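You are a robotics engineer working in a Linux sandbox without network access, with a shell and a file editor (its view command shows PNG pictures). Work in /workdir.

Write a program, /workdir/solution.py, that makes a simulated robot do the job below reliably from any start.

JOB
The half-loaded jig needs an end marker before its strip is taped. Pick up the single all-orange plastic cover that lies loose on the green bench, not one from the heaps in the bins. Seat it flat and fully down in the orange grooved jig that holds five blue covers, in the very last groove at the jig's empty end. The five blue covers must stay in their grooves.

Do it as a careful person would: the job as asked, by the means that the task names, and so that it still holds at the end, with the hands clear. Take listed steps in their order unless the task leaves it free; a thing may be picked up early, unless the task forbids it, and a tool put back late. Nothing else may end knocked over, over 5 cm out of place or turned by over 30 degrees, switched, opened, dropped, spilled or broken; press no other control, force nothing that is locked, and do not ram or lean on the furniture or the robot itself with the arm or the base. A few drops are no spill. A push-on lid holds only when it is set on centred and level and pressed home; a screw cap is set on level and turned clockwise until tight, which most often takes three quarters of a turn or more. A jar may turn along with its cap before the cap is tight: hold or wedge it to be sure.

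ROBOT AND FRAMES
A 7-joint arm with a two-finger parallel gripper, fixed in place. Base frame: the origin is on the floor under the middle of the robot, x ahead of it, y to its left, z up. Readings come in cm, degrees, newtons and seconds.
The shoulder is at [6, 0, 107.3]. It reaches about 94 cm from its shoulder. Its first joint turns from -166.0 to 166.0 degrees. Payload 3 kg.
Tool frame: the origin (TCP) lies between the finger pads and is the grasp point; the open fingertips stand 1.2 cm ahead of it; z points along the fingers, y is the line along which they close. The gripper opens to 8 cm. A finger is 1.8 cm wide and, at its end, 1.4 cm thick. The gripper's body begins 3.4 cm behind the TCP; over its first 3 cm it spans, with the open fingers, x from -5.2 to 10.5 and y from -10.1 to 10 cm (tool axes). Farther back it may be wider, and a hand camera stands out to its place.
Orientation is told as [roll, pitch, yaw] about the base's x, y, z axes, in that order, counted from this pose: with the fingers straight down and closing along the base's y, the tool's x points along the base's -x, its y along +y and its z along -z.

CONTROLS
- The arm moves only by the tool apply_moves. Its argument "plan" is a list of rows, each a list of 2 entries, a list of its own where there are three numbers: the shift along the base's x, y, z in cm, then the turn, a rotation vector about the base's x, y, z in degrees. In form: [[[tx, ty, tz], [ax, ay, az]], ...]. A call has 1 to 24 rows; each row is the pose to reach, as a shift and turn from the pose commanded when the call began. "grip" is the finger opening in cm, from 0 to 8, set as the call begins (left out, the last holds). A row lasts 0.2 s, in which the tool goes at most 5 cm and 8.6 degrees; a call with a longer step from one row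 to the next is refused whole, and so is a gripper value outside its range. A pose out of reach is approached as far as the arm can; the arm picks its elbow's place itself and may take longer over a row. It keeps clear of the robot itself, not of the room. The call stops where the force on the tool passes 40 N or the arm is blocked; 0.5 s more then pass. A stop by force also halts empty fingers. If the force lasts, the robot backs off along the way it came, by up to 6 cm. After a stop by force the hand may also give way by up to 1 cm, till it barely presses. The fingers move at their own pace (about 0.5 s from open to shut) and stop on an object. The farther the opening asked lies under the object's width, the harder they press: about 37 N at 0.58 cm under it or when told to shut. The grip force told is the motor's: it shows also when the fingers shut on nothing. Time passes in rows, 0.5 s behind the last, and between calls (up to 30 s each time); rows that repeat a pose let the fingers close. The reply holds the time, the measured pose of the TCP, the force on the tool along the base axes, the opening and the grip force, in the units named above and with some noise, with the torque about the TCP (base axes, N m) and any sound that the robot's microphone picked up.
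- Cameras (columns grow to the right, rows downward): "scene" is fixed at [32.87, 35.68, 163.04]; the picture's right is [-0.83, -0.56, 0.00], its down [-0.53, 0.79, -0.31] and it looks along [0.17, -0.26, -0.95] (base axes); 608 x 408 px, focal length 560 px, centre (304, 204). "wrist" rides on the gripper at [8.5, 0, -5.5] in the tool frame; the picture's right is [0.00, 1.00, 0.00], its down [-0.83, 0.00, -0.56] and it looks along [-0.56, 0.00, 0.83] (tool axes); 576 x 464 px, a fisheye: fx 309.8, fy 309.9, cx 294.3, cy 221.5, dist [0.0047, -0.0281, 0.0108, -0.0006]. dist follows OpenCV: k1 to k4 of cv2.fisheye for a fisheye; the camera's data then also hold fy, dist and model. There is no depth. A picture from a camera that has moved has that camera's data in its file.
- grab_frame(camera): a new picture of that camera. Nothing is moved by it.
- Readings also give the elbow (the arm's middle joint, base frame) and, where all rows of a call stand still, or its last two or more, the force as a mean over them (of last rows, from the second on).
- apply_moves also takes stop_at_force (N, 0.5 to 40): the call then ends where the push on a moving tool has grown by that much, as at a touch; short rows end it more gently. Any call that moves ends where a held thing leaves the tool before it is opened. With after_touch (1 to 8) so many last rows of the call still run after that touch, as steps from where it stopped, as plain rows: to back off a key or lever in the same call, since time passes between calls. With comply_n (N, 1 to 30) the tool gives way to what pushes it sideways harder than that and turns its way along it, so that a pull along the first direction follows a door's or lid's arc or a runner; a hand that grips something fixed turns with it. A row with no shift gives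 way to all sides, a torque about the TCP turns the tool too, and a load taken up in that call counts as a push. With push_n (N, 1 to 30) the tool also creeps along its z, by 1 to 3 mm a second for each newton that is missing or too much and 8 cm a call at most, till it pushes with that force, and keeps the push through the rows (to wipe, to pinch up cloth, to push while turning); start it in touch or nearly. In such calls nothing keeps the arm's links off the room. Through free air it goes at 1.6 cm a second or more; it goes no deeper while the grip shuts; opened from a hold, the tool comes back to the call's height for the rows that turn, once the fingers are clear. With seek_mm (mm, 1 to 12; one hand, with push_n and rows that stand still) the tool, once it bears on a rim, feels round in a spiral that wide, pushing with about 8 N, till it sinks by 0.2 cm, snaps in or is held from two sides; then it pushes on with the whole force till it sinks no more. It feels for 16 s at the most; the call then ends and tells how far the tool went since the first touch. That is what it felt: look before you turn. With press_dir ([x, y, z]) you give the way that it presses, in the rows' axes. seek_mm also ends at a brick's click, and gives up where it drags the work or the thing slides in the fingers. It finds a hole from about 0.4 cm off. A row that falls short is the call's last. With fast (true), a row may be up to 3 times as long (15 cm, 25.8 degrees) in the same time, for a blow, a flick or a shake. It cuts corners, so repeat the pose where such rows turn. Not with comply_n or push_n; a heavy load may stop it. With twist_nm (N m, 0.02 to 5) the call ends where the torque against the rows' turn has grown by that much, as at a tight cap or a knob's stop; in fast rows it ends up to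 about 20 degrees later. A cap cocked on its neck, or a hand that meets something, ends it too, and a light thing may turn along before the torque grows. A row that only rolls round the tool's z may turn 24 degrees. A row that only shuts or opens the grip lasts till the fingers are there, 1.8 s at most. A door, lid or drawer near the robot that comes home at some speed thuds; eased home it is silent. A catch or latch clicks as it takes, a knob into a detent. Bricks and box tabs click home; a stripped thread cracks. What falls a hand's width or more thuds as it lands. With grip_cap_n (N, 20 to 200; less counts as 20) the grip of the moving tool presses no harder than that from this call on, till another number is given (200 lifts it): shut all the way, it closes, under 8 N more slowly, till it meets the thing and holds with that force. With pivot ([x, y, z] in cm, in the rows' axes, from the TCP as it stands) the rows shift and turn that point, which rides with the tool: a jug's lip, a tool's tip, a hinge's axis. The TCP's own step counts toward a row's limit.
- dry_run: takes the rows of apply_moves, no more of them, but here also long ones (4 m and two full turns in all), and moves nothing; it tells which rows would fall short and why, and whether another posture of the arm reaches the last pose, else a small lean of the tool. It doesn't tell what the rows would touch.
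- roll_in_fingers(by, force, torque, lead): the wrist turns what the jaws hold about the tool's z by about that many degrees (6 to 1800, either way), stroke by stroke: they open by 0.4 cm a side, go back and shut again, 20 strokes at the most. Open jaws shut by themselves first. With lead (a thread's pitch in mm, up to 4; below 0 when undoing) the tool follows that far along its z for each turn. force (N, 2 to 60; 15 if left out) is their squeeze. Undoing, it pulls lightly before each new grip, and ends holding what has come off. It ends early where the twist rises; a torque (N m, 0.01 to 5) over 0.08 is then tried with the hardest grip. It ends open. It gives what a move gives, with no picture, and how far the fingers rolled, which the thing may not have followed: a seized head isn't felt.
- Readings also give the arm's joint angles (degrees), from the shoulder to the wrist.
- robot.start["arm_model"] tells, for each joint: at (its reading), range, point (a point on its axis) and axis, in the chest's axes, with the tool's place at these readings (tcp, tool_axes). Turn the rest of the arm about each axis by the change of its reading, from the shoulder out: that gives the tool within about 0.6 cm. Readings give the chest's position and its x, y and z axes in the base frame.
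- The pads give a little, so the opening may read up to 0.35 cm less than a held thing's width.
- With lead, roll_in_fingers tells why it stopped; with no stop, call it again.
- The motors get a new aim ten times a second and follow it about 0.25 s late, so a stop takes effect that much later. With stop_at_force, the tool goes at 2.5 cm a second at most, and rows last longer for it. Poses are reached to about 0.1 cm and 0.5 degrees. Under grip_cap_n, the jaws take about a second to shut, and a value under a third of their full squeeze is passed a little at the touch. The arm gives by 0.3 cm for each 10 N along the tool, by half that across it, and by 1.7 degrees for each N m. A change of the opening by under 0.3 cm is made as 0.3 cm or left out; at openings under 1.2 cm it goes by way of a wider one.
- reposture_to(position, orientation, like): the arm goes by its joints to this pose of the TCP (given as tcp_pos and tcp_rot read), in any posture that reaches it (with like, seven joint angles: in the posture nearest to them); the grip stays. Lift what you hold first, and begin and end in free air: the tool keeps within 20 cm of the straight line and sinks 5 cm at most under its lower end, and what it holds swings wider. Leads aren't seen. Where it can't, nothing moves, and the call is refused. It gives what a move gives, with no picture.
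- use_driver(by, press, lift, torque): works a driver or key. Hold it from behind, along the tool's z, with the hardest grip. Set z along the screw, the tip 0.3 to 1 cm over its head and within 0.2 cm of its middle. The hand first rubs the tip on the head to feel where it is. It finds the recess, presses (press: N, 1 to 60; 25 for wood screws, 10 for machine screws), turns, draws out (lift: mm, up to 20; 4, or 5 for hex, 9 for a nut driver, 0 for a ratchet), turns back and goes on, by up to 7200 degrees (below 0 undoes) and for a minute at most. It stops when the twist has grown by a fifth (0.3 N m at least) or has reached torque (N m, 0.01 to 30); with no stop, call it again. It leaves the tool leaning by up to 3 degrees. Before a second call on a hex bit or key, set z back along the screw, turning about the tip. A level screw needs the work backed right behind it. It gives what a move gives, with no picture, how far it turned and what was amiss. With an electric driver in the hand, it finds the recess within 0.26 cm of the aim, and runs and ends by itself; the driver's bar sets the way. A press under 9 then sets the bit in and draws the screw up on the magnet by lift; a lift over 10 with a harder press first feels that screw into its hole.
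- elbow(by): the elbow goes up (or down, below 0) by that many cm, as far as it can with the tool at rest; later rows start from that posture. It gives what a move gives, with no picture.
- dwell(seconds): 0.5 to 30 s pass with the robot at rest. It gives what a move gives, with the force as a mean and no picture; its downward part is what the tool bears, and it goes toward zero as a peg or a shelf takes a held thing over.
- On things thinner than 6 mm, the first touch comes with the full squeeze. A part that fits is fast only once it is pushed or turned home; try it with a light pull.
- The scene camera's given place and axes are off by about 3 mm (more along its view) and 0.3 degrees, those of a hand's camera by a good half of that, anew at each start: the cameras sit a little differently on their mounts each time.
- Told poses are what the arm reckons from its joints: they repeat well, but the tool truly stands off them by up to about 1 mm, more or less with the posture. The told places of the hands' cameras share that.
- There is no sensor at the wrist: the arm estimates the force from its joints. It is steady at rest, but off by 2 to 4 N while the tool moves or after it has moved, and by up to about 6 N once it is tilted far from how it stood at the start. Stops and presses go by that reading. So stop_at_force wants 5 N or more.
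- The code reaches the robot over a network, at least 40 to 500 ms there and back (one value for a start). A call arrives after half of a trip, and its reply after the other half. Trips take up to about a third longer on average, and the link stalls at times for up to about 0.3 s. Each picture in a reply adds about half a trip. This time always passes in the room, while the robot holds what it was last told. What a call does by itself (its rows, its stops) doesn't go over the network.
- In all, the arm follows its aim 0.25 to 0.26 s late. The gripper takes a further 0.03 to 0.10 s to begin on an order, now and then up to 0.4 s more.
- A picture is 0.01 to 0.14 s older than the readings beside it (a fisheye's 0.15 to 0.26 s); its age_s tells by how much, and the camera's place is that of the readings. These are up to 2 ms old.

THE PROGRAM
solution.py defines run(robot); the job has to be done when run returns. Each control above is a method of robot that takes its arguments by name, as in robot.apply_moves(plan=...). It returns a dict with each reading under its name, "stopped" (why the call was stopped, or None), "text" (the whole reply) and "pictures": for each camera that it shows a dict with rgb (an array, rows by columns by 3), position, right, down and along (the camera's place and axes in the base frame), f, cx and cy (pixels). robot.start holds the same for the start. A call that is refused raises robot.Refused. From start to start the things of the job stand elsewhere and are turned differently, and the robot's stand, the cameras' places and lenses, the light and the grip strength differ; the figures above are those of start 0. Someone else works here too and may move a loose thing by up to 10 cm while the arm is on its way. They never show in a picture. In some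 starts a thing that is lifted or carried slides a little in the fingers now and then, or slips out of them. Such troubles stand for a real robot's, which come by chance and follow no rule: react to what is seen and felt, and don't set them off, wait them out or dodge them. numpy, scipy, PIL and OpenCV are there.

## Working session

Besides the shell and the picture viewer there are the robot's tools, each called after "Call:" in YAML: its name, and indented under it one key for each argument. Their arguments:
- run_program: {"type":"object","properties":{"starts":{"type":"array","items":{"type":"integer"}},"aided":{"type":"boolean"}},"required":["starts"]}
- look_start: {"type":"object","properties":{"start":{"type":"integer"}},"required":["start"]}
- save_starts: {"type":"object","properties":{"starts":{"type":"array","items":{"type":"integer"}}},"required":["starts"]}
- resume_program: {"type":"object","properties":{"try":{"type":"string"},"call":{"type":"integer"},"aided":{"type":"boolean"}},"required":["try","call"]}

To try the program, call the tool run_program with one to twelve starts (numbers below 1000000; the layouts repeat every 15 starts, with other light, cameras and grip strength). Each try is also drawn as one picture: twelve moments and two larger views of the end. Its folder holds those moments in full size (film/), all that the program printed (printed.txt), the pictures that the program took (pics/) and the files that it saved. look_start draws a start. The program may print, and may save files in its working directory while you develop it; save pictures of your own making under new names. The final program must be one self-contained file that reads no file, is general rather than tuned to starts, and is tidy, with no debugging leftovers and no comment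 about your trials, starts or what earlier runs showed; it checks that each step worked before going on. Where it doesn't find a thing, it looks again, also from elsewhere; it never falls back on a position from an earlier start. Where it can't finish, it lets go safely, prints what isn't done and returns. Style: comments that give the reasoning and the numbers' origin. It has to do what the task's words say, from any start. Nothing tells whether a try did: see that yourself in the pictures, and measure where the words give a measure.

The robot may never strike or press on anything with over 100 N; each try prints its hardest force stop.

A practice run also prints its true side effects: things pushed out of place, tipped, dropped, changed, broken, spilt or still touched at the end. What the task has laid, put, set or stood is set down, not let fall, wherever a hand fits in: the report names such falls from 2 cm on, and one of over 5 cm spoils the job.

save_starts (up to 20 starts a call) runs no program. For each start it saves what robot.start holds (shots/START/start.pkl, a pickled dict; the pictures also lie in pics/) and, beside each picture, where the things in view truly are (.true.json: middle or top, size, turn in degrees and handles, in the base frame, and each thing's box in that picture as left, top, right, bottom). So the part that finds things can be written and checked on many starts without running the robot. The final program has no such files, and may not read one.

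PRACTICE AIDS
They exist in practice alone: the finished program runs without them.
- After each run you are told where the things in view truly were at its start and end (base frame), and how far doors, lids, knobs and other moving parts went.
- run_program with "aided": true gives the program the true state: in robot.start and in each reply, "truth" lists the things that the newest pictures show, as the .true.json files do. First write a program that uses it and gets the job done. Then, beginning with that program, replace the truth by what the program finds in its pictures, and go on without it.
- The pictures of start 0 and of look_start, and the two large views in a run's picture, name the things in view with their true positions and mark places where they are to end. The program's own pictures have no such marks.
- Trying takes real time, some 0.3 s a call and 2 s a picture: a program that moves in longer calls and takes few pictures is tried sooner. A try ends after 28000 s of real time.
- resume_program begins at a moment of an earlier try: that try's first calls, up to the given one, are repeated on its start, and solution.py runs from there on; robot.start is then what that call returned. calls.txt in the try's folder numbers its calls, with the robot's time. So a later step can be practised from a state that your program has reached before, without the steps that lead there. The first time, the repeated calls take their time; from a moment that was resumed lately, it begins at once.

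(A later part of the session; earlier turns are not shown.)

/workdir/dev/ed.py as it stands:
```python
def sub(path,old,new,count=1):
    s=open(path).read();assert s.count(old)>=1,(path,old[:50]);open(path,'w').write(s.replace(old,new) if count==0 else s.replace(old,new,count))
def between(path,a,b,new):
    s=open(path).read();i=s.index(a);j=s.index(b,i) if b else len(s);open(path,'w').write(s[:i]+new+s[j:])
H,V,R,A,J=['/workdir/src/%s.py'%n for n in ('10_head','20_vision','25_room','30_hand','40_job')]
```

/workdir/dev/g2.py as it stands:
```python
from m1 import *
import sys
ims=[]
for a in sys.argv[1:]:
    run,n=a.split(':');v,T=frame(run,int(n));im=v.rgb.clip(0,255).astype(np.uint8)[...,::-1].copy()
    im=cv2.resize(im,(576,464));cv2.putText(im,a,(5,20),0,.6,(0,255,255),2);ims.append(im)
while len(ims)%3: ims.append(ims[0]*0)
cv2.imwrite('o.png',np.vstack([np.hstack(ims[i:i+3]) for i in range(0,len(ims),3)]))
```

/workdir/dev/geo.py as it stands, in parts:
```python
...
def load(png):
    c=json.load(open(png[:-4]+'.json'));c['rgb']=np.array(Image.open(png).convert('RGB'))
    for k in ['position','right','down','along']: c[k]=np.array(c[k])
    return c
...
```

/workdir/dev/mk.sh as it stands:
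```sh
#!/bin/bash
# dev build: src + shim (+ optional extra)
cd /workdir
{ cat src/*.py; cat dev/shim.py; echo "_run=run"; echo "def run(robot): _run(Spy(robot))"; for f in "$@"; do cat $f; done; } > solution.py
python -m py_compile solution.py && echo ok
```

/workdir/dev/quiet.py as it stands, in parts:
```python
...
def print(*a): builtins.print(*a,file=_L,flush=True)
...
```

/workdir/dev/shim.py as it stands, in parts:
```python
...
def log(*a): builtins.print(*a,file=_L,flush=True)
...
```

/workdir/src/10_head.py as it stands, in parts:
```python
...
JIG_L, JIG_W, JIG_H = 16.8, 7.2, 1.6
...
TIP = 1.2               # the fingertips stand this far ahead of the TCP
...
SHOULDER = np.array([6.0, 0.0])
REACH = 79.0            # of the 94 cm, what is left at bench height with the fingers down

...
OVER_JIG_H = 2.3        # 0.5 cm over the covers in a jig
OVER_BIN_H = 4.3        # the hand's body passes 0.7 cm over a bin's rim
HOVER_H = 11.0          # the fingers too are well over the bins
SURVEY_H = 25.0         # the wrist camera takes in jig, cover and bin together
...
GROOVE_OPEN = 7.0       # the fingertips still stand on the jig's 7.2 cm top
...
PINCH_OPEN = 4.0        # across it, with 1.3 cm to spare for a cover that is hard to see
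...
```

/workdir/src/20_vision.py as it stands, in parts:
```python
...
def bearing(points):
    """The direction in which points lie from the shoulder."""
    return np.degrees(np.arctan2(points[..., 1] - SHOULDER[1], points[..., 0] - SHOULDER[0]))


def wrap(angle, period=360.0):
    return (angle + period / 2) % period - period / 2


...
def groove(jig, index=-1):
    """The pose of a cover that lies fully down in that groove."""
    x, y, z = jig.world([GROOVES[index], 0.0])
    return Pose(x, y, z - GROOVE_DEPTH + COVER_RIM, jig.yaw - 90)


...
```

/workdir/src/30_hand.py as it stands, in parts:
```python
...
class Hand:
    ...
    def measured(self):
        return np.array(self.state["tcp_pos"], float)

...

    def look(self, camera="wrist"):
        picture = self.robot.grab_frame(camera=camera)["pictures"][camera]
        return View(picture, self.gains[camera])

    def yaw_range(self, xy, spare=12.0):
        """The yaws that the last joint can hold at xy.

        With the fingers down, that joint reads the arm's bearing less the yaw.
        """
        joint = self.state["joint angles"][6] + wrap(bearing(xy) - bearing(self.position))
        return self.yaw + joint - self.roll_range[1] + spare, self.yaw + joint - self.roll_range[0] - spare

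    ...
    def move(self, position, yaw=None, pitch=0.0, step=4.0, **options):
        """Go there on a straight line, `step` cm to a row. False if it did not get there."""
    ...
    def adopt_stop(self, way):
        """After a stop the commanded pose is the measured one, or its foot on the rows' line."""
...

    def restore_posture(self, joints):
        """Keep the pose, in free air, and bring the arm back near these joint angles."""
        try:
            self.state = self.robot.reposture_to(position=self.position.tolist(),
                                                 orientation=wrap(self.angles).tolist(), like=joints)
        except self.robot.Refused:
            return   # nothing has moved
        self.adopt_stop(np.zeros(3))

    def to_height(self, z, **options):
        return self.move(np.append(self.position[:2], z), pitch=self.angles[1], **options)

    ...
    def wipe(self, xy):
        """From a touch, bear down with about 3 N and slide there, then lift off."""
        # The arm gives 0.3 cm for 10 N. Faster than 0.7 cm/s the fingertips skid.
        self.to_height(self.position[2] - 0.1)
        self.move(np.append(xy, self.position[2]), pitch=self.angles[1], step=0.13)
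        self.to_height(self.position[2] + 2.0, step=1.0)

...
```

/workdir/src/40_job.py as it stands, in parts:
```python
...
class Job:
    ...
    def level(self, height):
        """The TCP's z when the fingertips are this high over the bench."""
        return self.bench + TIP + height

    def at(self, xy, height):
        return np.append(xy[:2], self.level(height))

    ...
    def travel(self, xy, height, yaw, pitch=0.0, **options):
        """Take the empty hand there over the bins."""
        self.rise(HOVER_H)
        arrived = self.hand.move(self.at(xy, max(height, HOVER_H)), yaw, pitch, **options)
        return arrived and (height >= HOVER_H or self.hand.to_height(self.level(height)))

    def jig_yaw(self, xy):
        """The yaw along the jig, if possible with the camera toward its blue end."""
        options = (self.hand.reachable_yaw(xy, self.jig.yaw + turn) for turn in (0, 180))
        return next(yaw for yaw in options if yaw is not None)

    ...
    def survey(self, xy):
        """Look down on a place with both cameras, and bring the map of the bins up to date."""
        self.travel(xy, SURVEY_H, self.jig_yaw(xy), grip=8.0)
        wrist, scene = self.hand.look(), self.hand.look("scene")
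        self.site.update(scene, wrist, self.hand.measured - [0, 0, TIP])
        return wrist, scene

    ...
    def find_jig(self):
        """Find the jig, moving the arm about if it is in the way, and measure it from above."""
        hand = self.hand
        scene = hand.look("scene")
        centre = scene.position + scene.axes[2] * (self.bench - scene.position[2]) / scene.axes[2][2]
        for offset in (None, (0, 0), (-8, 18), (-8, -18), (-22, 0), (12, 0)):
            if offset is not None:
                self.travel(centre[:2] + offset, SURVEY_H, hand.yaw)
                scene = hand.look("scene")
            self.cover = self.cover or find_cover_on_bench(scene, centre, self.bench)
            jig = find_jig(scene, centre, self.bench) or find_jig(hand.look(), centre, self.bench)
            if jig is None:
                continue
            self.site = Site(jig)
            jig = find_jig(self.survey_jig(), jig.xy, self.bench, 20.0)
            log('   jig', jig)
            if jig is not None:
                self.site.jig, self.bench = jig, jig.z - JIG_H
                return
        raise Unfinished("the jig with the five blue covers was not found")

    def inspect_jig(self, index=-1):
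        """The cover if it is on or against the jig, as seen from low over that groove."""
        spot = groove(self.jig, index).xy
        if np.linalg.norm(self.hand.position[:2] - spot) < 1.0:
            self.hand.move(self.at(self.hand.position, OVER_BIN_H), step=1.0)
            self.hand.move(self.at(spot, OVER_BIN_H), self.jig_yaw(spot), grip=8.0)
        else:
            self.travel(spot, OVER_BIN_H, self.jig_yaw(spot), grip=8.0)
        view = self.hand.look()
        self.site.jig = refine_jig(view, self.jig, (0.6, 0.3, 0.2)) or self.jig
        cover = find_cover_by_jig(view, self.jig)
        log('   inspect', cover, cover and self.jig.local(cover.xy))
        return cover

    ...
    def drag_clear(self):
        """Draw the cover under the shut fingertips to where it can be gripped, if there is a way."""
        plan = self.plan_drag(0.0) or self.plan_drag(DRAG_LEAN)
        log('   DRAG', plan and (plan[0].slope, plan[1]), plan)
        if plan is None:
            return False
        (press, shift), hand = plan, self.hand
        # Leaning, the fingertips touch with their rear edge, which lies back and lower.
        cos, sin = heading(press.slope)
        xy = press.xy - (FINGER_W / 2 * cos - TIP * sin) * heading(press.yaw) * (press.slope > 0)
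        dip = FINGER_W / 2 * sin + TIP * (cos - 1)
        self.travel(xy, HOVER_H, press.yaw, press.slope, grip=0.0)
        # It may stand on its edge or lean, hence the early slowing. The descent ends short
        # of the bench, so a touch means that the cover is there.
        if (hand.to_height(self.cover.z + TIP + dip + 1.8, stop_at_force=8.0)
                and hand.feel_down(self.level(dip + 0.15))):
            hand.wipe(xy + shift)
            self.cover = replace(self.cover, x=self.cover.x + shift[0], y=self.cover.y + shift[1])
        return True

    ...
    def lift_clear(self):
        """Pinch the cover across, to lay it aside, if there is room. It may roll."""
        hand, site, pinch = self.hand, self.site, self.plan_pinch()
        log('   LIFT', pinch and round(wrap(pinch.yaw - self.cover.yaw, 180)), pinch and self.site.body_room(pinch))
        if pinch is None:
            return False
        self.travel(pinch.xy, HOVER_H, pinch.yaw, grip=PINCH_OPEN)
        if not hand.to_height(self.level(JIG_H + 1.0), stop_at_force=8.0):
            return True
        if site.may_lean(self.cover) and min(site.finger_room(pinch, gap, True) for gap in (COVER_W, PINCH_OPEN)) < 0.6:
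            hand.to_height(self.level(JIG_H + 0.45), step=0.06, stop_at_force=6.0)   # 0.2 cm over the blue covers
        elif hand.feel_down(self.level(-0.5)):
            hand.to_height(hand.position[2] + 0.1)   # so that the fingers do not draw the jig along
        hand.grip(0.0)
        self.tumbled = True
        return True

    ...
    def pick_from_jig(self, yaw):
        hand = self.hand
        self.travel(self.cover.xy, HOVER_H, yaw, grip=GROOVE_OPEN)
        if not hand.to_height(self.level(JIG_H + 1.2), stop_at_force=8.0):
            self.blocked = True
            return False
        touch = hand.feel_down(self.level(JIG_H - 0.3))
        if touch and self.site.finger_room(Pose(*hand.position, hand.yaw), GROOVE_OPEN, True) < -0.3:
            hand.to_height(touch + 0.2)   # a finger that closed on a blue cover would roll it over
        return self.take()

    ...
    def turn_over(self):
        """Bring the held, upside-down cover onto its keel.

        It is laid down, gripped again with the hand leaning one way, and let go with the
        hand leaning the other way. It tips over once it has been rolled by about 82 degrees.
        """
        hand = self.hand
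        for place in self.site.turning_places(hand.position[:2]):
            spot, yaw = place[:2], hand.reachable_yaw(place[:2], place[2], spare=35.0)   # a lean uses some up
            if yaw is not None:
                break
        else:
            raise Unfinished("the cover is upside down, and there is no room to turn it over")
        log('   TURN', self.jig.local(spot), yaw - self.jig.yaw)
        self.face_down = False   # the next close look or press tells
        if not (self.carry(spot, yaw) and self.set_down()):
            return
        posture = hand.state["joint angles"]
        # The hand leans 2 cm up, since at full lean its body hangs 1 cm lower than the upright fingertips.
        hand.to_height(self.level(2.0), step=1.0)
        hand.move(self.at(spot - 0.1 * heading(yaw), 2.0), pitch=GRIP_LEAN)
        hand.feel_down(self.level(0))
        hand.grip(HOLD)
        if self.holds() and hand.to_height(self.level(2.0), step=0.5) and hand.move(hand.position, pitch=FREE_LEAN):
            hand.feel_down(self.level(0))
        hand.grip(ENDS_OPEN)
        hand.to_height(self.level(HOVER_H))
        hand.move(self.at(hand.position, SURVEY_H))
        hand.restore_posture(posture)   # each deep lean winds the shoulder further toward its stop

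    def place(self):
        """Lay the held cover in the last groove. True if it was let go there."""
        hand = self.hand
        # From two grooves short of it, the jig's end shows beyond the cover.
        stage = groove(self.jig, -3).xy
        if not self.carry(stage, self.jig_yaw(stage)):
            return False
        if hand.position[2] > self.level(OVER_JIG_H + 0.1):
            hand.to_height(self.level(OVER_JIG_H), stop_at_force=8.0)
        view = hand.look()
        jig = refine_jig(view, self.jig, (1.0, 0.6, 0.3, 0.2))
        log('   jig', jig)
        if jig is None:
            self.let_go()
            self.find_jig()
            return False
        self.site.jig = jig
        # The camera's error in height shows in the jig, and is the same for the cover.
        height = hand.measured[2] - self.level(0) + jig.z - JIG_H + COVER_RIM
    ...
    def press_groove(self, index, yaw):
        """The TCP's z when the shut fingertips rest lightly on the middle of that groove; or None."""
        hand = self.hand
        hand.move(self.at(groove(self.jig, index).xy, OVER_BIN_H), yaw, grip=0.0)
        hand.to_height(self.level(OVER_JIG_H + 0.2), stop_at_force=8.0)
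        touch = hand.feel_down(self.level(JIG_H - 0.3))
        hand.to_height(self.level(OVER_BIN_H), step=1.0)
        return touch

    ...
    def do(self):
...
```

View /workdir/runs/050_start60/film.png

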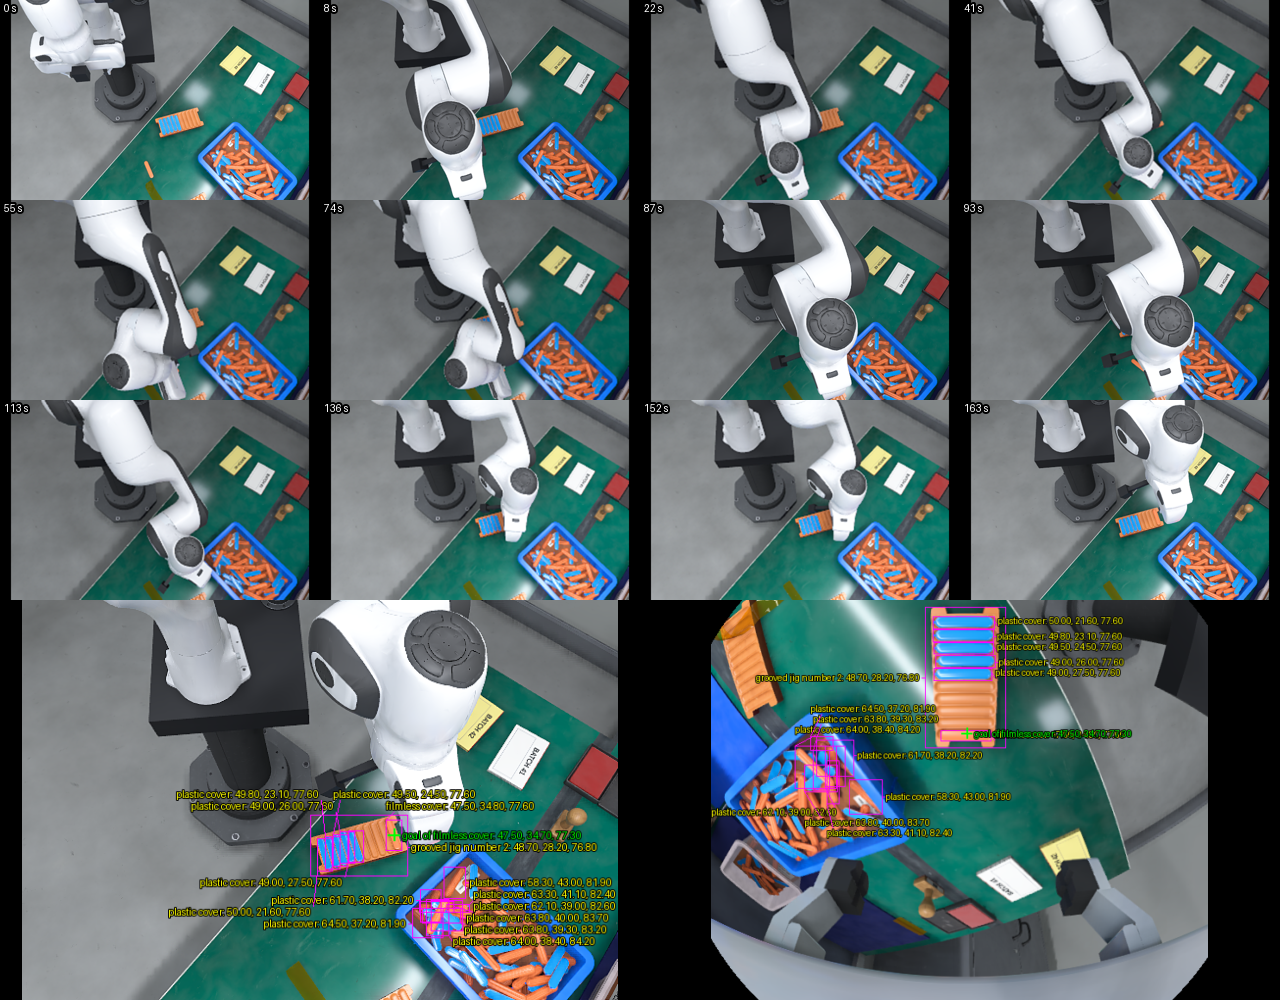

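```bash
cd /workdir/dev; python g2.py 050_start60:43 050_start60:44 050_start60:29; python - <<'E'
import cv2
a=cv2.imread('/workdir/dev/o.png');b=cv2.imread('/workdir/runs/050_start60/film/05_74s.png');print(b.shape)
b=cv2.resize(b,(576,464));a[:,1152:]=b;cv2.imwrite('/workdir/dev/o.png',a)
E
grep -n '^3[6-9] ' ../runs/050_start60/calls.txt; sed -n 1,200p ../src/20_vision.py
```

```text
(400, 640, 3)
36:36 68.8 s apply_moves
37:37 74.2 s apply_moves
38:38 76.0 s apply_moves
39:39 77.4 s apply_moves
# ---------------------------------------------------------------- geometry

def heading(yaw):
    return np.array([np.cos(np.radians(yaw)), np.sin(np.radians(yaw))])


def bearing(points):
    """The direction in which points lie from the shoulder."""
    return np.degrees(np.arctan2(points[..., 1] - SHOULDER[1], points[..., 0] - SHOULDER[0]))


def wrap(angle, period=360.0):
    return (angle + period / 2) % period - period / 2


def lattice(x0, x1, y0, y1, step):
    """Points that fill a rectangle, its border included."""
    xs = np.linspace(x0, x1, max(2, round((x1 - x0) / step) + 1))
    ys = np.linspace(y0, y1, max(2, round((y1 - y0) / step) + 1))
    return np.stack(np.meshgrid(xs, ys), -1).reshape(-1, 2)


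@dataclass
class Pose:
    """A thing's middle, the height of its outline, and where its long axis points.

    The jig's axis points to its empty end. A slope above 0 lifts the end that the
    axis points to.
    """
    x: float
    y: float
    z: float
    yaw: float
    slope: float = 0.0

    @property
    def xy(self):
        return np.array([self.x, self.y])

    def world(self, local):
        """Base-frame points for points (along, across) in the thing's own plane."""
        local = np.asarray(local, float)
        along, across = local[..., :1], local[..., 1:]
        rise = np.radians(self.slope)
        xy = self.xy + along * np.cos(rise) * heading(self.yaw) + across * heading(self.yaw + 90)
        return np.concatenate([xy, self.z + along * np.sin(rise)], -1)

    def local(self, points):
        offset = np.asarray(points, float)[..., :2] - self.xy
        return np.stack([offset @ heading(self.yaw), offset @ heading(self.yaw + 90)], -1)


def box_distance(pose, length, width, points):
    """Distance of points from a rectangle, below 0 inside it."""
    out = np.abs(pose.local(points)) - [length / 2, width / 2]
    return np.linalg.norm(np.maximum(out, 0), axis=-1) + np.minimum(out.max(-1), 0)


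def jig_outline():
    """Points and outward normals on the long sides and the four ears of the jig's top.

    The notches between the ears are left out: a cover beside one would pass for its edge.
    """
    rows = []
    for side in (-1, 1):
        rows += [(x, side * JIG_W / 2, 0, side) for x in np.linspace(-7.8, 7.8, 40)]
        for ear in (-1, 1):
            rows += [(side * JIG_L / 2, ear * y, side, 0) for y in np.linspace(2.35, 3.15, 9)]
    return np.array(rows, float)


def cover_outline():
    """Points and outward normals on the cover's rim: two straights, two half circles."""
    radius, straight = COVER_W / 2, (COVER_L - COVER_W) / 2
    rows = []
    for side in (-1, 1):
        rows += [(x, side * radius, 0, side) for x in np.linspace(-straight, straight, 25)]
        for angle in np.linspace(-70, 70, 15):
            nx, ny = heading(angle)
            rows.append((side * (straight + radius * nx), radius * ny, side * nx, ny))
    return np.array(rows, float)


JIG_OUTLINE, COVER_OUTLINE = jig_outline(), cover_outline()
COVER_ENDS = np.array([[-COVER_L / 2, 0], [COVER_L / 2, 0]])
COVER_CORE = lattice(-2.4, 2.4, -0.3, 0.3, 0.2)[None]


# ---------------------------------------------------------------- pictures

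def white_balance(picture):
    """Channel gains that make the picture's dull parts (floor, arm, fingers) grey."""
    rgb = cv2.blur(np.asarray(picture["rgb"], np.float32)[..., :3], (5, 5)).reshape(-1, 3)
    high, low = rgb.max(1), rgb.min(1)
    dull = rgb[(high - low < 0.35 * high) & (high > 50) & (high < 235)]
    if len(dull) < 2000:
        return np.ones(3, np.float32)
    return np.median(dull.mean(1, keepdims=True) / dull, axis=0)


class View:
    """One picture: its camera model and its colour classes."""

    def __init__(self, picture, gains):
        self.cam = picture
        self.position = np.array(picture["position"], float)
        self.axes = np.array([picture["right"], picture["down"], picture["along"]], float)
        self.rgb = np.asarray(picture["rgb"], np.float32)[..., :3] * gains
        self.r, self.g, self.b = cv2.split(cv2.GaussianBlur(self.rgb, (0, 0), 0.7))

    def project(self, points):
        x, y, z = np.moveaxis((np.asarray(points, float) - self.position) @ self.axes.T, -1, 0)
        radius = np.hypot(x, y) + 1e-9
        if self.cam.get("model") == "fisheye":
            angle = np.arctan2(radius, z)
            bend = sum(k * angle ** (2 * i + 2) for i, k in enumerate(self.cam["dist"]))
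            scale = np.where(angle < 1.4, angle * (1 + bend), 9.0) / radius
        else:
            scale = 1 / np.maximum(z, 1e-3)
        return np.stack([self.cam["cx"] + self.cam["f"] * scale * x,
                         self.cam["cy"] + self.cam.get("fy", self.cam["f"]) * scale * y], -1)

    def sample(self, image, points):
        """An image's values at a 2-D array of base-frame points; 0 outside the picture."""
        pixels = self.project(points).astype(np.float32)
        return cv2.remap(image.astype(np.float32), pixels[..., 0], pixels[..., 1], cv2.INTER_LINEAR)

    # The classes are ratios between channels, so that exposure matters little. Orange is
    # kept wide, since it turns pale yellow where it is overexposed.
    @cached_property
    def orange(self):
        r, g, b = self.r, self.g, self.b
        return (r - b > 0.13 * r + 10) & (r - g > 0.15 * (r - b)) & (g - b > -0.1 * r)

    @cached_property
    def blue(self):
        return (self.b - self.r > 0.2 * self.b + 10) & (self.b - self.g > 0.08 * (self.b - self.r))

    @cached_property
    def bin_blue(self):
        """The bins' blue has less green in it than the covers' film."""
        return self.blue & (self.g - self.r < 0.55 * (self.b - self.r))

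    @cached_property
    def lit_blue(self):
        """Bright enough for a bin's rim; its walls, which seem wider from above, are darker."""
        return self.b > 0.8 * np.percentile(self.b[self.bin_blue], 70) if self.bin_blue.any() else self.blue

    @cached_property
    def green(self):
        return (self.g - self.r > 0.15 * self.g + 3) & (self.g > self.b)

    @cached_property
    def linear(self):
        """The colours in linear light (display gamma 2.2), where white sheen just adds."""
        return (self.rgb / 255) ** 2.2

    @cached_property
    def warmth(self):
        """High on lit orange; low on the jig's shaded walls, the bench and its glare."""
        r, _, b = cv2.split(self.linear)
        return r - b

    @cached_property
    def hue(self):
        """0 for red, 1 for yellow."""
        r, g, b = cv2.split(cv2.GaussianBlur(self.linear, (0, 0), 1.0))
        return (g - b) / np.maximum(r - b, 1e-4)


class TopView:
    """A square, level patch of the world as a View shows it."""

    def __init__(self, view, centre, z, half, cell):
        self.view, self.cell, self.z = view, cell, z
        self.corner = np.asarray(centre, float)[:2] - half
        ticks = np.arange(0, 2 * half + cell / 2, cell)
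        self.xy = self.corner + np.stack(np.meshgrid(ticks, ticks), -1)
        points = np.dstack([self.xy, np.full(self.xy.shape[:2], z)])
        self.pixels = view.project(points).astype(np.float32)

    def warp(self, image):
        return cv2.remap(image.astype(np.float32), self.pixels, None, cv2.INTER_LINEAR)

    def mask(self, image):
        return self.warp(image) > 0.5

    def at(self, image, points):
        """Values of a top-view image at base-frame points."""
        index = np.rint((points[..., :2] - self.corner) / self.cell).astype(int)
        index = np.clip(index, 0, len(image) - 1)
        return image[index[..., 1], index[..., 0]]

    def silhouette(self, jig):
        """What the jig, top and walls, takes up of this view."""
        eye = self.view.position
        rays = [eye[:2] + (self.xy - eye[:2]) * (z - eye[2]) / (self.z - eye[2])
                for z in np.linspace(jig.z - JIG_H, jig.z, 3)]
        return box_distance(jig, JIG_L, JIG_W, rays).min(0) < 0.1
Traceback (most recent call last):
  File "/workdir/dev/g2.py", line 5, in <module>
    run,n=a.split(':');v,T=frame(run,int(n));im=v.rgb.clip(0,255).astype(np.uint8)[...,::-1].copy()
                           ~~~~~^^^^^^^^^^^^
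  File "/workdir/dev/m1.py", line 13, in frame
    return View(p,white_balance(geo.start(i)['pictures'][cam])),T
                                ~~~~~~~~~^^^
  File "/workdir/dev/geo.py", line 17, in start
    def start(i): return pickle.load(open(f'/workdir/shots/{i}/start.pkl','rb'))
                                     ~~~~^^^^^^^^^^^^^^^^^^^^^^^^^^^^^^^^^^^^^^
FileNotFoundError: [Errno 2] No such file or directory: '/workdir/shots/60/start.pkl'
Traceback (most recent call last):
  File "<stdin>", line 3, in <module>
ValueError: could not broadcast input array from shape (464,576,3) into shape (928,576,3)
```

View /workdir/dev/o.png

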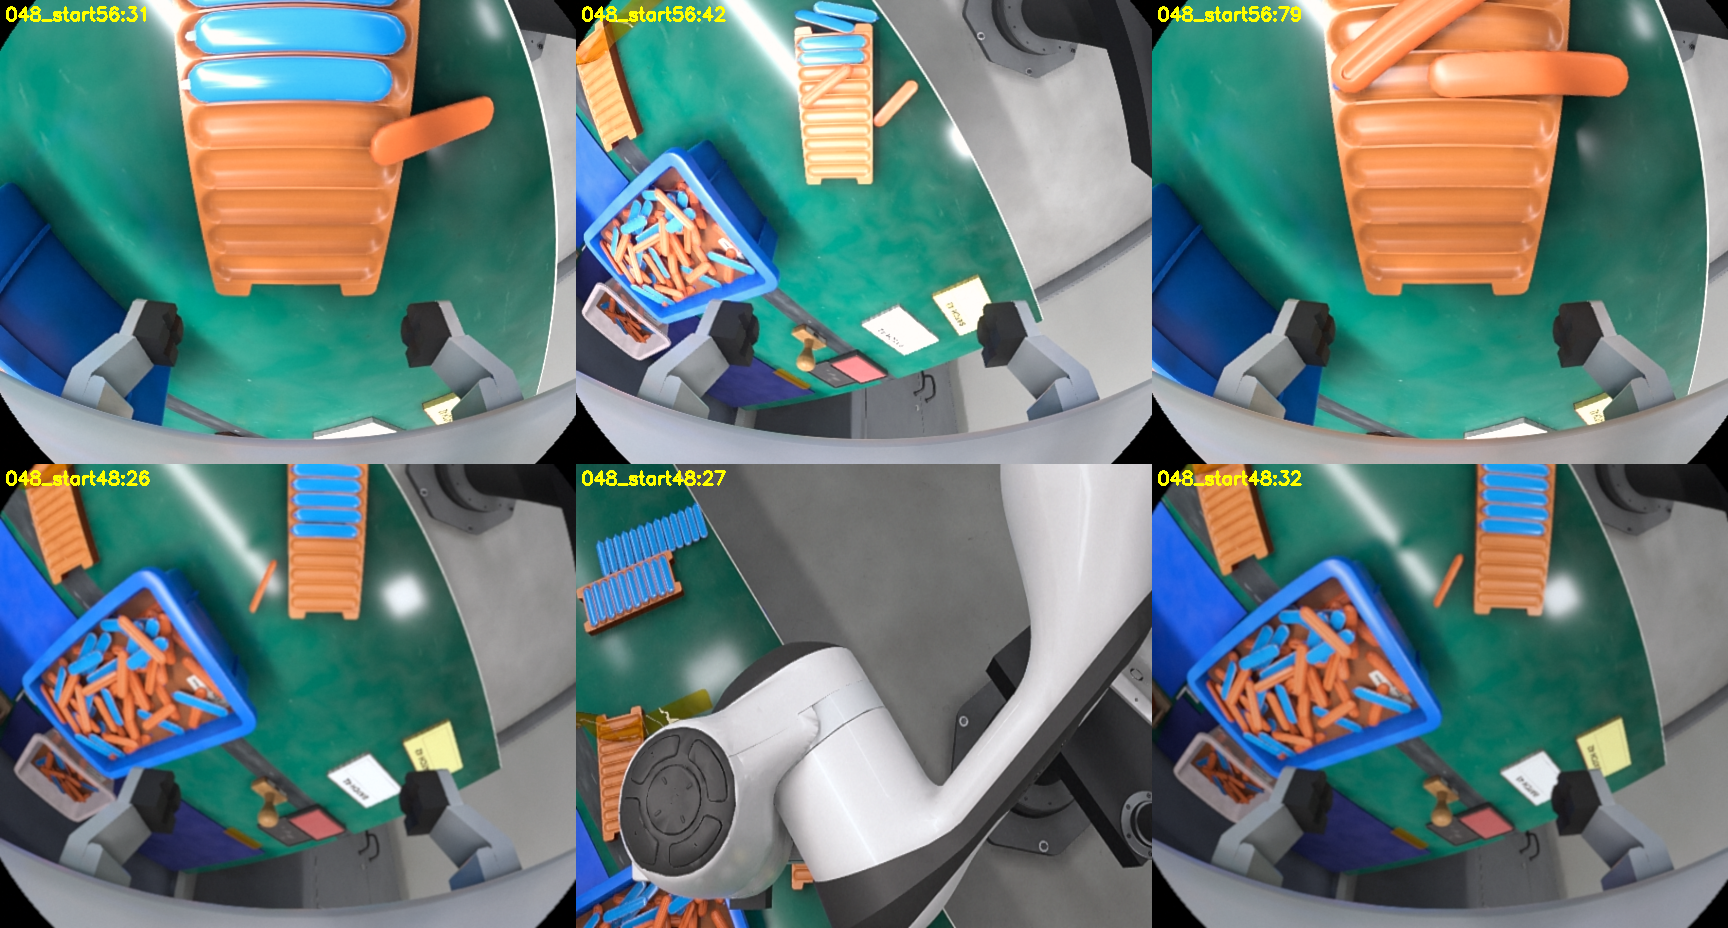

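```bash
cd /workdir/dev; cat > g3.py <<'E'
import sys,pickle,cv2,numpy as np
ims=[]
for a in sys.argv[1:]:
    if a.endswith('.png'): im=cv2.imread(a)
    else:
        run,n=a.split(':');r=pickle.load(open('/workdir/runs/%s/f%03d.pkl'%(run,int(n)),'rb'));im=np.array(list(r['pictures'].values())[0]['rgb'])[...,2::-1].astype(np.uint8).copy()
    im=cv2.resize(im,(576,464));cv2.putText(im,a[-22:],(5,20),0,.6,(0,255,255),2);ims.append(im)
while len(ims)%3: ims.append(ims[0]*0)
cv2.imwrite('o.png',np.vstack([np.hstack(ims[i:i+3]) for i in range(0,len(ims),3)]))
E
python g3.py 050_start60:43 050_start60:3 ../runs/050_start60/film/05_74s.png; python - <<'E'
import json,glob
for t in json.load(open('/workdir/shots/0/pics/000_scene.true.json')): 
    if 'cover' not in str(t): print(t)
E
```

```text
time_s
things
```

View /workdir/dev/o.png

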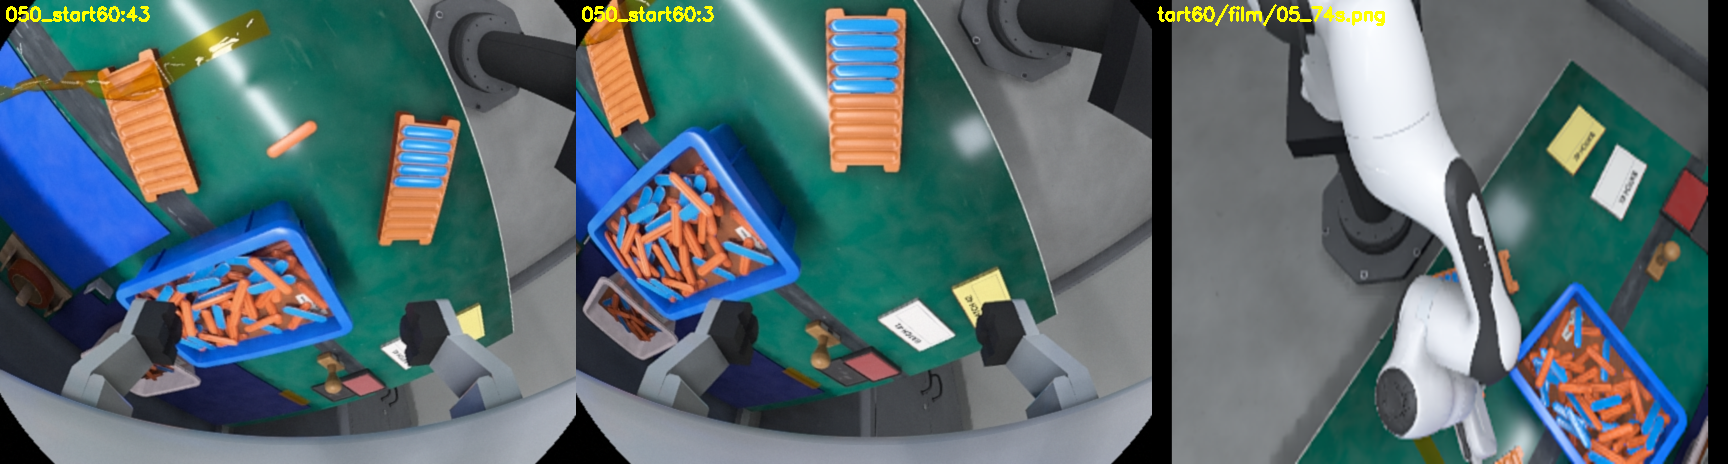

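```bash
cd /workdir/dev; rm -rf src_ctx9; cp -r ../src src_ctx9; cat > e.py <<'E'
from ed import *
between(A,'    def restore_posture','    def to_height','''    def reposture(self, position, yaw):
        """Go there by the joints, to arrive with the elbow straight up. False if nothing moved."""
        aim, middle = bearing(position), np.mean(self.roll_range)
        like = [aim, *UPRIGHT_JOINTS, middle + wrap(aim - yaw - middle)]
        try:
            self.state = self.robot.reposture_to(position=position.tolist(), orientation=[0.0, 0.0, wrap(yaw)], like=like)
        except self.robot.Refused:
            return False
        self.adopt_stop(np.zeros(3))
        return True

''')
sub(A,'''    def look(self''','''    @property
    def elbow_swung(self):
        """On straight moves, an elbow far out to one side swings on until the shoulder is at its stop."""
        return abs(self.state["joint angles"][2]) > 25

    def look(self''')
sub(A,"pitch=self.angles[1], step=0.13)","pitch=self.angles[1], step=0.13, stop_at_force=12.0)")
sub(H,'''REACH = 79.0 ''','''UPRIGHT_JOINTS = (0.0, 0.0, 125.0, 0.0, 55.0)   # the second to the sixth, with the elbow up and the fingers down
REACH = 79.0 ''')
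sub(J,'''    def jig_yaw(self''','''    def fly(self, xy, yaw):
        """Take the open hand high over a place; by the joints where a straight move will not do."""
        hand = self.hand
        if not hand.elbow_swung and self.travel(xy, SURVEY_H, yaw, grip=8.0):
            return
        self.travel(hand.position, SURVEY_H, hand.yaw, grip=8.0)
        # Moved by the joints, the hand may sink by 5 cm on the way.
        log('   REPOSTURE', hand.state["joint angles"])
        if not (hand.measured[2] > self.level(HOVER_H + 5) and hand.reposture(self.at(xy, SURVEY_H), yaw)):
            self.travel(xy, SURVEY_H, yaw)

    def jig_yaw(self''')
sub(J,"self.travel(xy, SURVEY_H, self.jig_yaw(xy), grip=8.0)","self.fly(xy, self.jig_yaw(xy))")
sub(J,"self.travel(centre[:2] + offset, SURVEY_H, hand.yaw)","""spot = centre[:2] + offset
                self.fly(spot, np.clip(hand.yaw, *hand.yaw_range(spot)))""")
between(J,'''        spot = groove(self.jig, index).xy
''','        view = self.hand.look()','''        hand, spot = self.hand, groove(self.jig, index).xy
        if np.linalg.norm(hand.position[:2] - spot) < 1.0:
            hand.move(self.at(hand.position, OVER_BIN_H), step=1.0)
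            hand.move(self.at(spot, OVER_BIN_H), self.jig_yaw(spot), grip=8.0)
        else:
            self.travel(spot, OVER_BIN_H, self.jig_yaw(spot), grip=8.0)
        if np.linalg.norm(hand.measured - self.at(spot, OVER_BIN_H)) > 5.0:
            return None   # from afar the jig's ribs pass for a cover
''')
sub(J,"        view = self.hand.look()\n        self.site.jig","        view = hand.look()\n        self.site.jig")
sub(J,'''        self.travel(xy, HOVER_H, press.yaw, press.slope, grip=0.0)
''','')
sub(J,'''        if (hand.to_height(self.cover.z + TIP + dip + 1.8, stop_at_force=8.0)
''','''        if (self.travel(xy, HOVER_H, press.yaw, press.slope, grip=0.0)
                and hand.to_height(self.cover.z + TIP + dip + 1.8, stop_at_force=8.0)
''')
sub(J,'''        self.travel(pinch.xy, HOVER_H, pinch.yaw, grip=PINCH_OPEN)
        if not hand.to_height(self.level(JIG_H + 1.0), stop_at_force=8.0):
''','''        if not (self.travel(pinch.xy, HOVER_H, pinch.yaw, grip=PINCH_OPEN)
                and hand.to_height(self.level(JIG_H + 1.0), stop_at_force=8.0)):
''')
sub(J,'''        self.travel(self.cover.xy, HOVER_H, yaw, grip=GROOVE_OPEN)
        if not hand.to_height(self.level(JIG_H + 1.2), stop_at_force=8.0):
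''','''        if not (self.travel(self.cover.xy, HOVER_H, yaw, grip=GROOVE_OPEN)
                and hand.to_height(self.level(JIG_H + 1.2), stop_at_force=8.0)):
''')
sub(J,'''        hand.move(self.at(groove(self.jig, index).xy, OVER_BIN_H), yaw, grip=0.0)
        hand.to_height(self.level(OVER_JIG_H + 0.2), stop_at_force=8.0)
''','''        if not hand.move(self.at(groove(self.jig, index).xy, OVER_BIN_H), yaw, grip=0.0):
            return None
        hand.to_height(self.level(OVER_JIG_H + 0.2), stop_at_force=8.0)
''')
sub(J,'''        posture = hand.state["joint angles"]
''','')
sub(J,'''        hand.to_height(self.level(HOVER_H))
        hand.move(self.at(hand.position, SURVEY_H))
        hand.restore_posture(posture)   # each deep lean winds the shoulder further toward its stop
''','''        hand.to_height(self.level(HOVER_H))
        hand.move(self.at(hand.position, SURVEY_H))
''')
E
python e.py; cd ..; bash dev/mk.sh; grep -n "SURVEY_H" src/*.py | cut -c1-150
```

```text
ok
src/10_head.py:44:SURVEY_H = 25.0         # the wrist camera takes in jig, cover and bin together
src/40_job.py:46:        if not hand.elbow_swung and self.travel(xy, SURVEY_H, yaw, grip=8.0):
src/40_job.py:48:        self.travel(hand.position, SURVEY_H, hand.yaw, grip=8.0)
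src/40_job.py:51:        if not (hand.measured[2] > self.level(HOVER_H + 5) and hand.reposture(self.at(xy, SURVEY_H), yaw)):
src/40_job.py:52:            self.travel(xy, SURVEY_H, yaw)
src/40_job.py:411:        hand.move(self.at(hand.position, SURVEY_H))
```

Call:
save_starts:
  starts: [60,61,62,64,65,66,67,68,69,70,71,72,73,74,75,76,77,78,79,80]

```text
shots/60: start.pkl, pics/000_scene.true.json, pics/000_wrist.true.json
shots/61: start.pkl, pics/000_scene.true.json, pics/000_wrist.true.json
shots/62: start.pkl, pics/000_scene.true.json, pics/000_wrist.true.json
shots/64: start.pkl, pics/000_scene.true.json, pics/000_wrist.true.json
shots/65: start.pkl, pics/000_scene.true.json, pics/000_wrist.true.json
shots/66: start.pkl, pics/000_scene.true.json, pics/000_wrist.true.json
shots/67: start.pkl, pics/000_scene.true.json, pics/000_wrist.true.json
shots/68: start.pkl, pics/000_scene.true.json, pics/000_wrist.true.json
shots/69: start.pkl, pics/000_scene.true.json, pics/000_wrist.true.json
shots/70: start.pkl, pics/000_scene.true.json, pics/000_wrist.true.json
shots/71: start.pkl, pics/000_scene.true.json, pics/000_wrist.true.json
shots/72: start.pkl, pics/000_scene.true.json, pics/000_wrist.true.json
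shots/73: start.pkl, pics/000_scene.true.json, pics/000_wrist.true.json
shots/74: start.pkl, pics/000_scene.true.json, pics/000_wrist.true.json
shots/75: start.pkl, pics/000_scene.true.json, pics/000_wrist.true.json
shots/76: start.pkl, pics/000_scene.true.json, pics/000_wrist.true.json
shots/77: start.pkl, pics/000_scene.true.json, pics/000_wrist.true.json
shots/78: start.pkl, pics/000_scene.true.json, pics/000_wrist.true.json
shots/79: start.pkl, pics/000_scene.true.json, pics/000_wrist.true.json
shots/80: start.pkl, pics/000_scene.true.json, pics/000_wrist.true.json
```

Call:
save_starts:
  starts: [81,82,83,84,85,86,87,88,89,90,91,92,93,94,95,96,97,98,99,100]

```text
shots/81: start.pkl, pics/000_scene.true.json, pics/000_wrist.true.json
shots/82: start.pkl, pics/000_scene.true.json, pics/000_wrist.true.json
shots/83: start.pkl, pics/000_scene.true.json, pics/000_wrist.true.json
shots/84: start.pkl, pics/000_scene.true.json, pics/000_wrist.true.json
shots/85: start.pkl, pics/000_scene.true.json, pics/000_wrist.true.json
shots/86: start.pkl, pics/000_scene.true.json, pics/000_wrist.true.json
shots/87: start.pkl, pics/000_scene.true.json, pics/000_wrist.true.json
shots/88: start.pkl, pics/000_scene.true.json, pics/000_wrist.true.json
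shots/89: start.pkl, pics/000_scene.true.json, pics/000_wrist.true.json
shots/90: start.pkl, pics/000_scene.true.json, pics/000_wrist.true.json
shots/91: start.pkl, pics/000_scene.true.json, pics/000_wrist.true.json
shots/92: start.pkl, pics/000_scene.true.json, pics/000_wrist.true.json
shots/93: start.pkl, pics/000_scene.true.json, pics/000_wrist.true.json
shots/94: start.pkl, pics/000_scene.true.json, pics/000_wrist.true.json
shots/95: start.pkl, pics/000_scene.true.json, pics/000_wrist.true.json
shots/96: start.pkl, pics/000_scene.true.json, pics/000_wrist.true.json
shots/97: start.pkl, pics/000_scene.true.json, pics/000_wrist.true.json
shots/98: start.pkl, pics/000_scene.true.json, pics/000_wrist.true.json
shots/99: start.pkl, pics/000_scene.true.json, pics/000_wrist.true.json
shots/100: start.pkl, pics/000_scene.true.json, pics/000_wrist.true.json
```

Call:
save_starts:
  starts: [101,102,103,104,105,106,107,108,109,110,111,112,113,114,115,116,117,118,119,120]

```text
shots/101: start.pkl, pics/000_scene.true.json, pics/000_wrist.true.json
shots/102: start.pkl, pics/000_scene.true.json, pics/000_wrist.true.json
shots/103: start.pkl, pics/000_scene.true.json, pics/000_wrist.true.json
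shots/104: start.pkl, pics/000_scene.true.json, pics/000_wrist.true.json
shots/105: start.pkl, pics/000_scene.true.json, pics/000_wrist.true.json
shots/106: start.pkl, pics/000_scene.true.json, pics/000_wrist.true.json
shots/107: start.pkl, pics/000_scene.true.json, pics/000_wrist.true.json
shots/108: start.pkl, pics/000_scene.true.json, pics/000_wrist.true.json
shots/109: start.pkl, pics/000_scene.true.json, pics/000_wrist.true.json
shots/110: start.pkl, pics/000_scene.true.json, pics/000_wrist.true.json
shots/111: start.pkl, pics/000_scene.true.json, pics/000_wrist.true.json
shots/112: start.pkl, pics/000_scene.true.json, pics/000_wrist.true.json
shots/113: start.pkl, pics/000_scene.true.json, pics/000_wrist.true.json
shots/114: start.pkl, pics/000_scene.true.json, pics/000_wrist.true.json
shots/115: start.pkl, pics/000_scene.true.json, pics/000_wrist.true.json
shots/116: start.pkl, pics/000_scene.true.json, pics/000_wrist.true.json
shots/117: start.pkl, pics/000_scene.true.json, pics/000_wrist.true.json
shots/118: start.pkl, pics/000_scene.true.json, pics/000_wrist.true.json
shots/119: start.pkl, pics/000_scene.true.json, pics/000_wrist.true.json
shots/120: start.pkl, pics/000_scene.true.json, pics/000_wrist.true.json
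```

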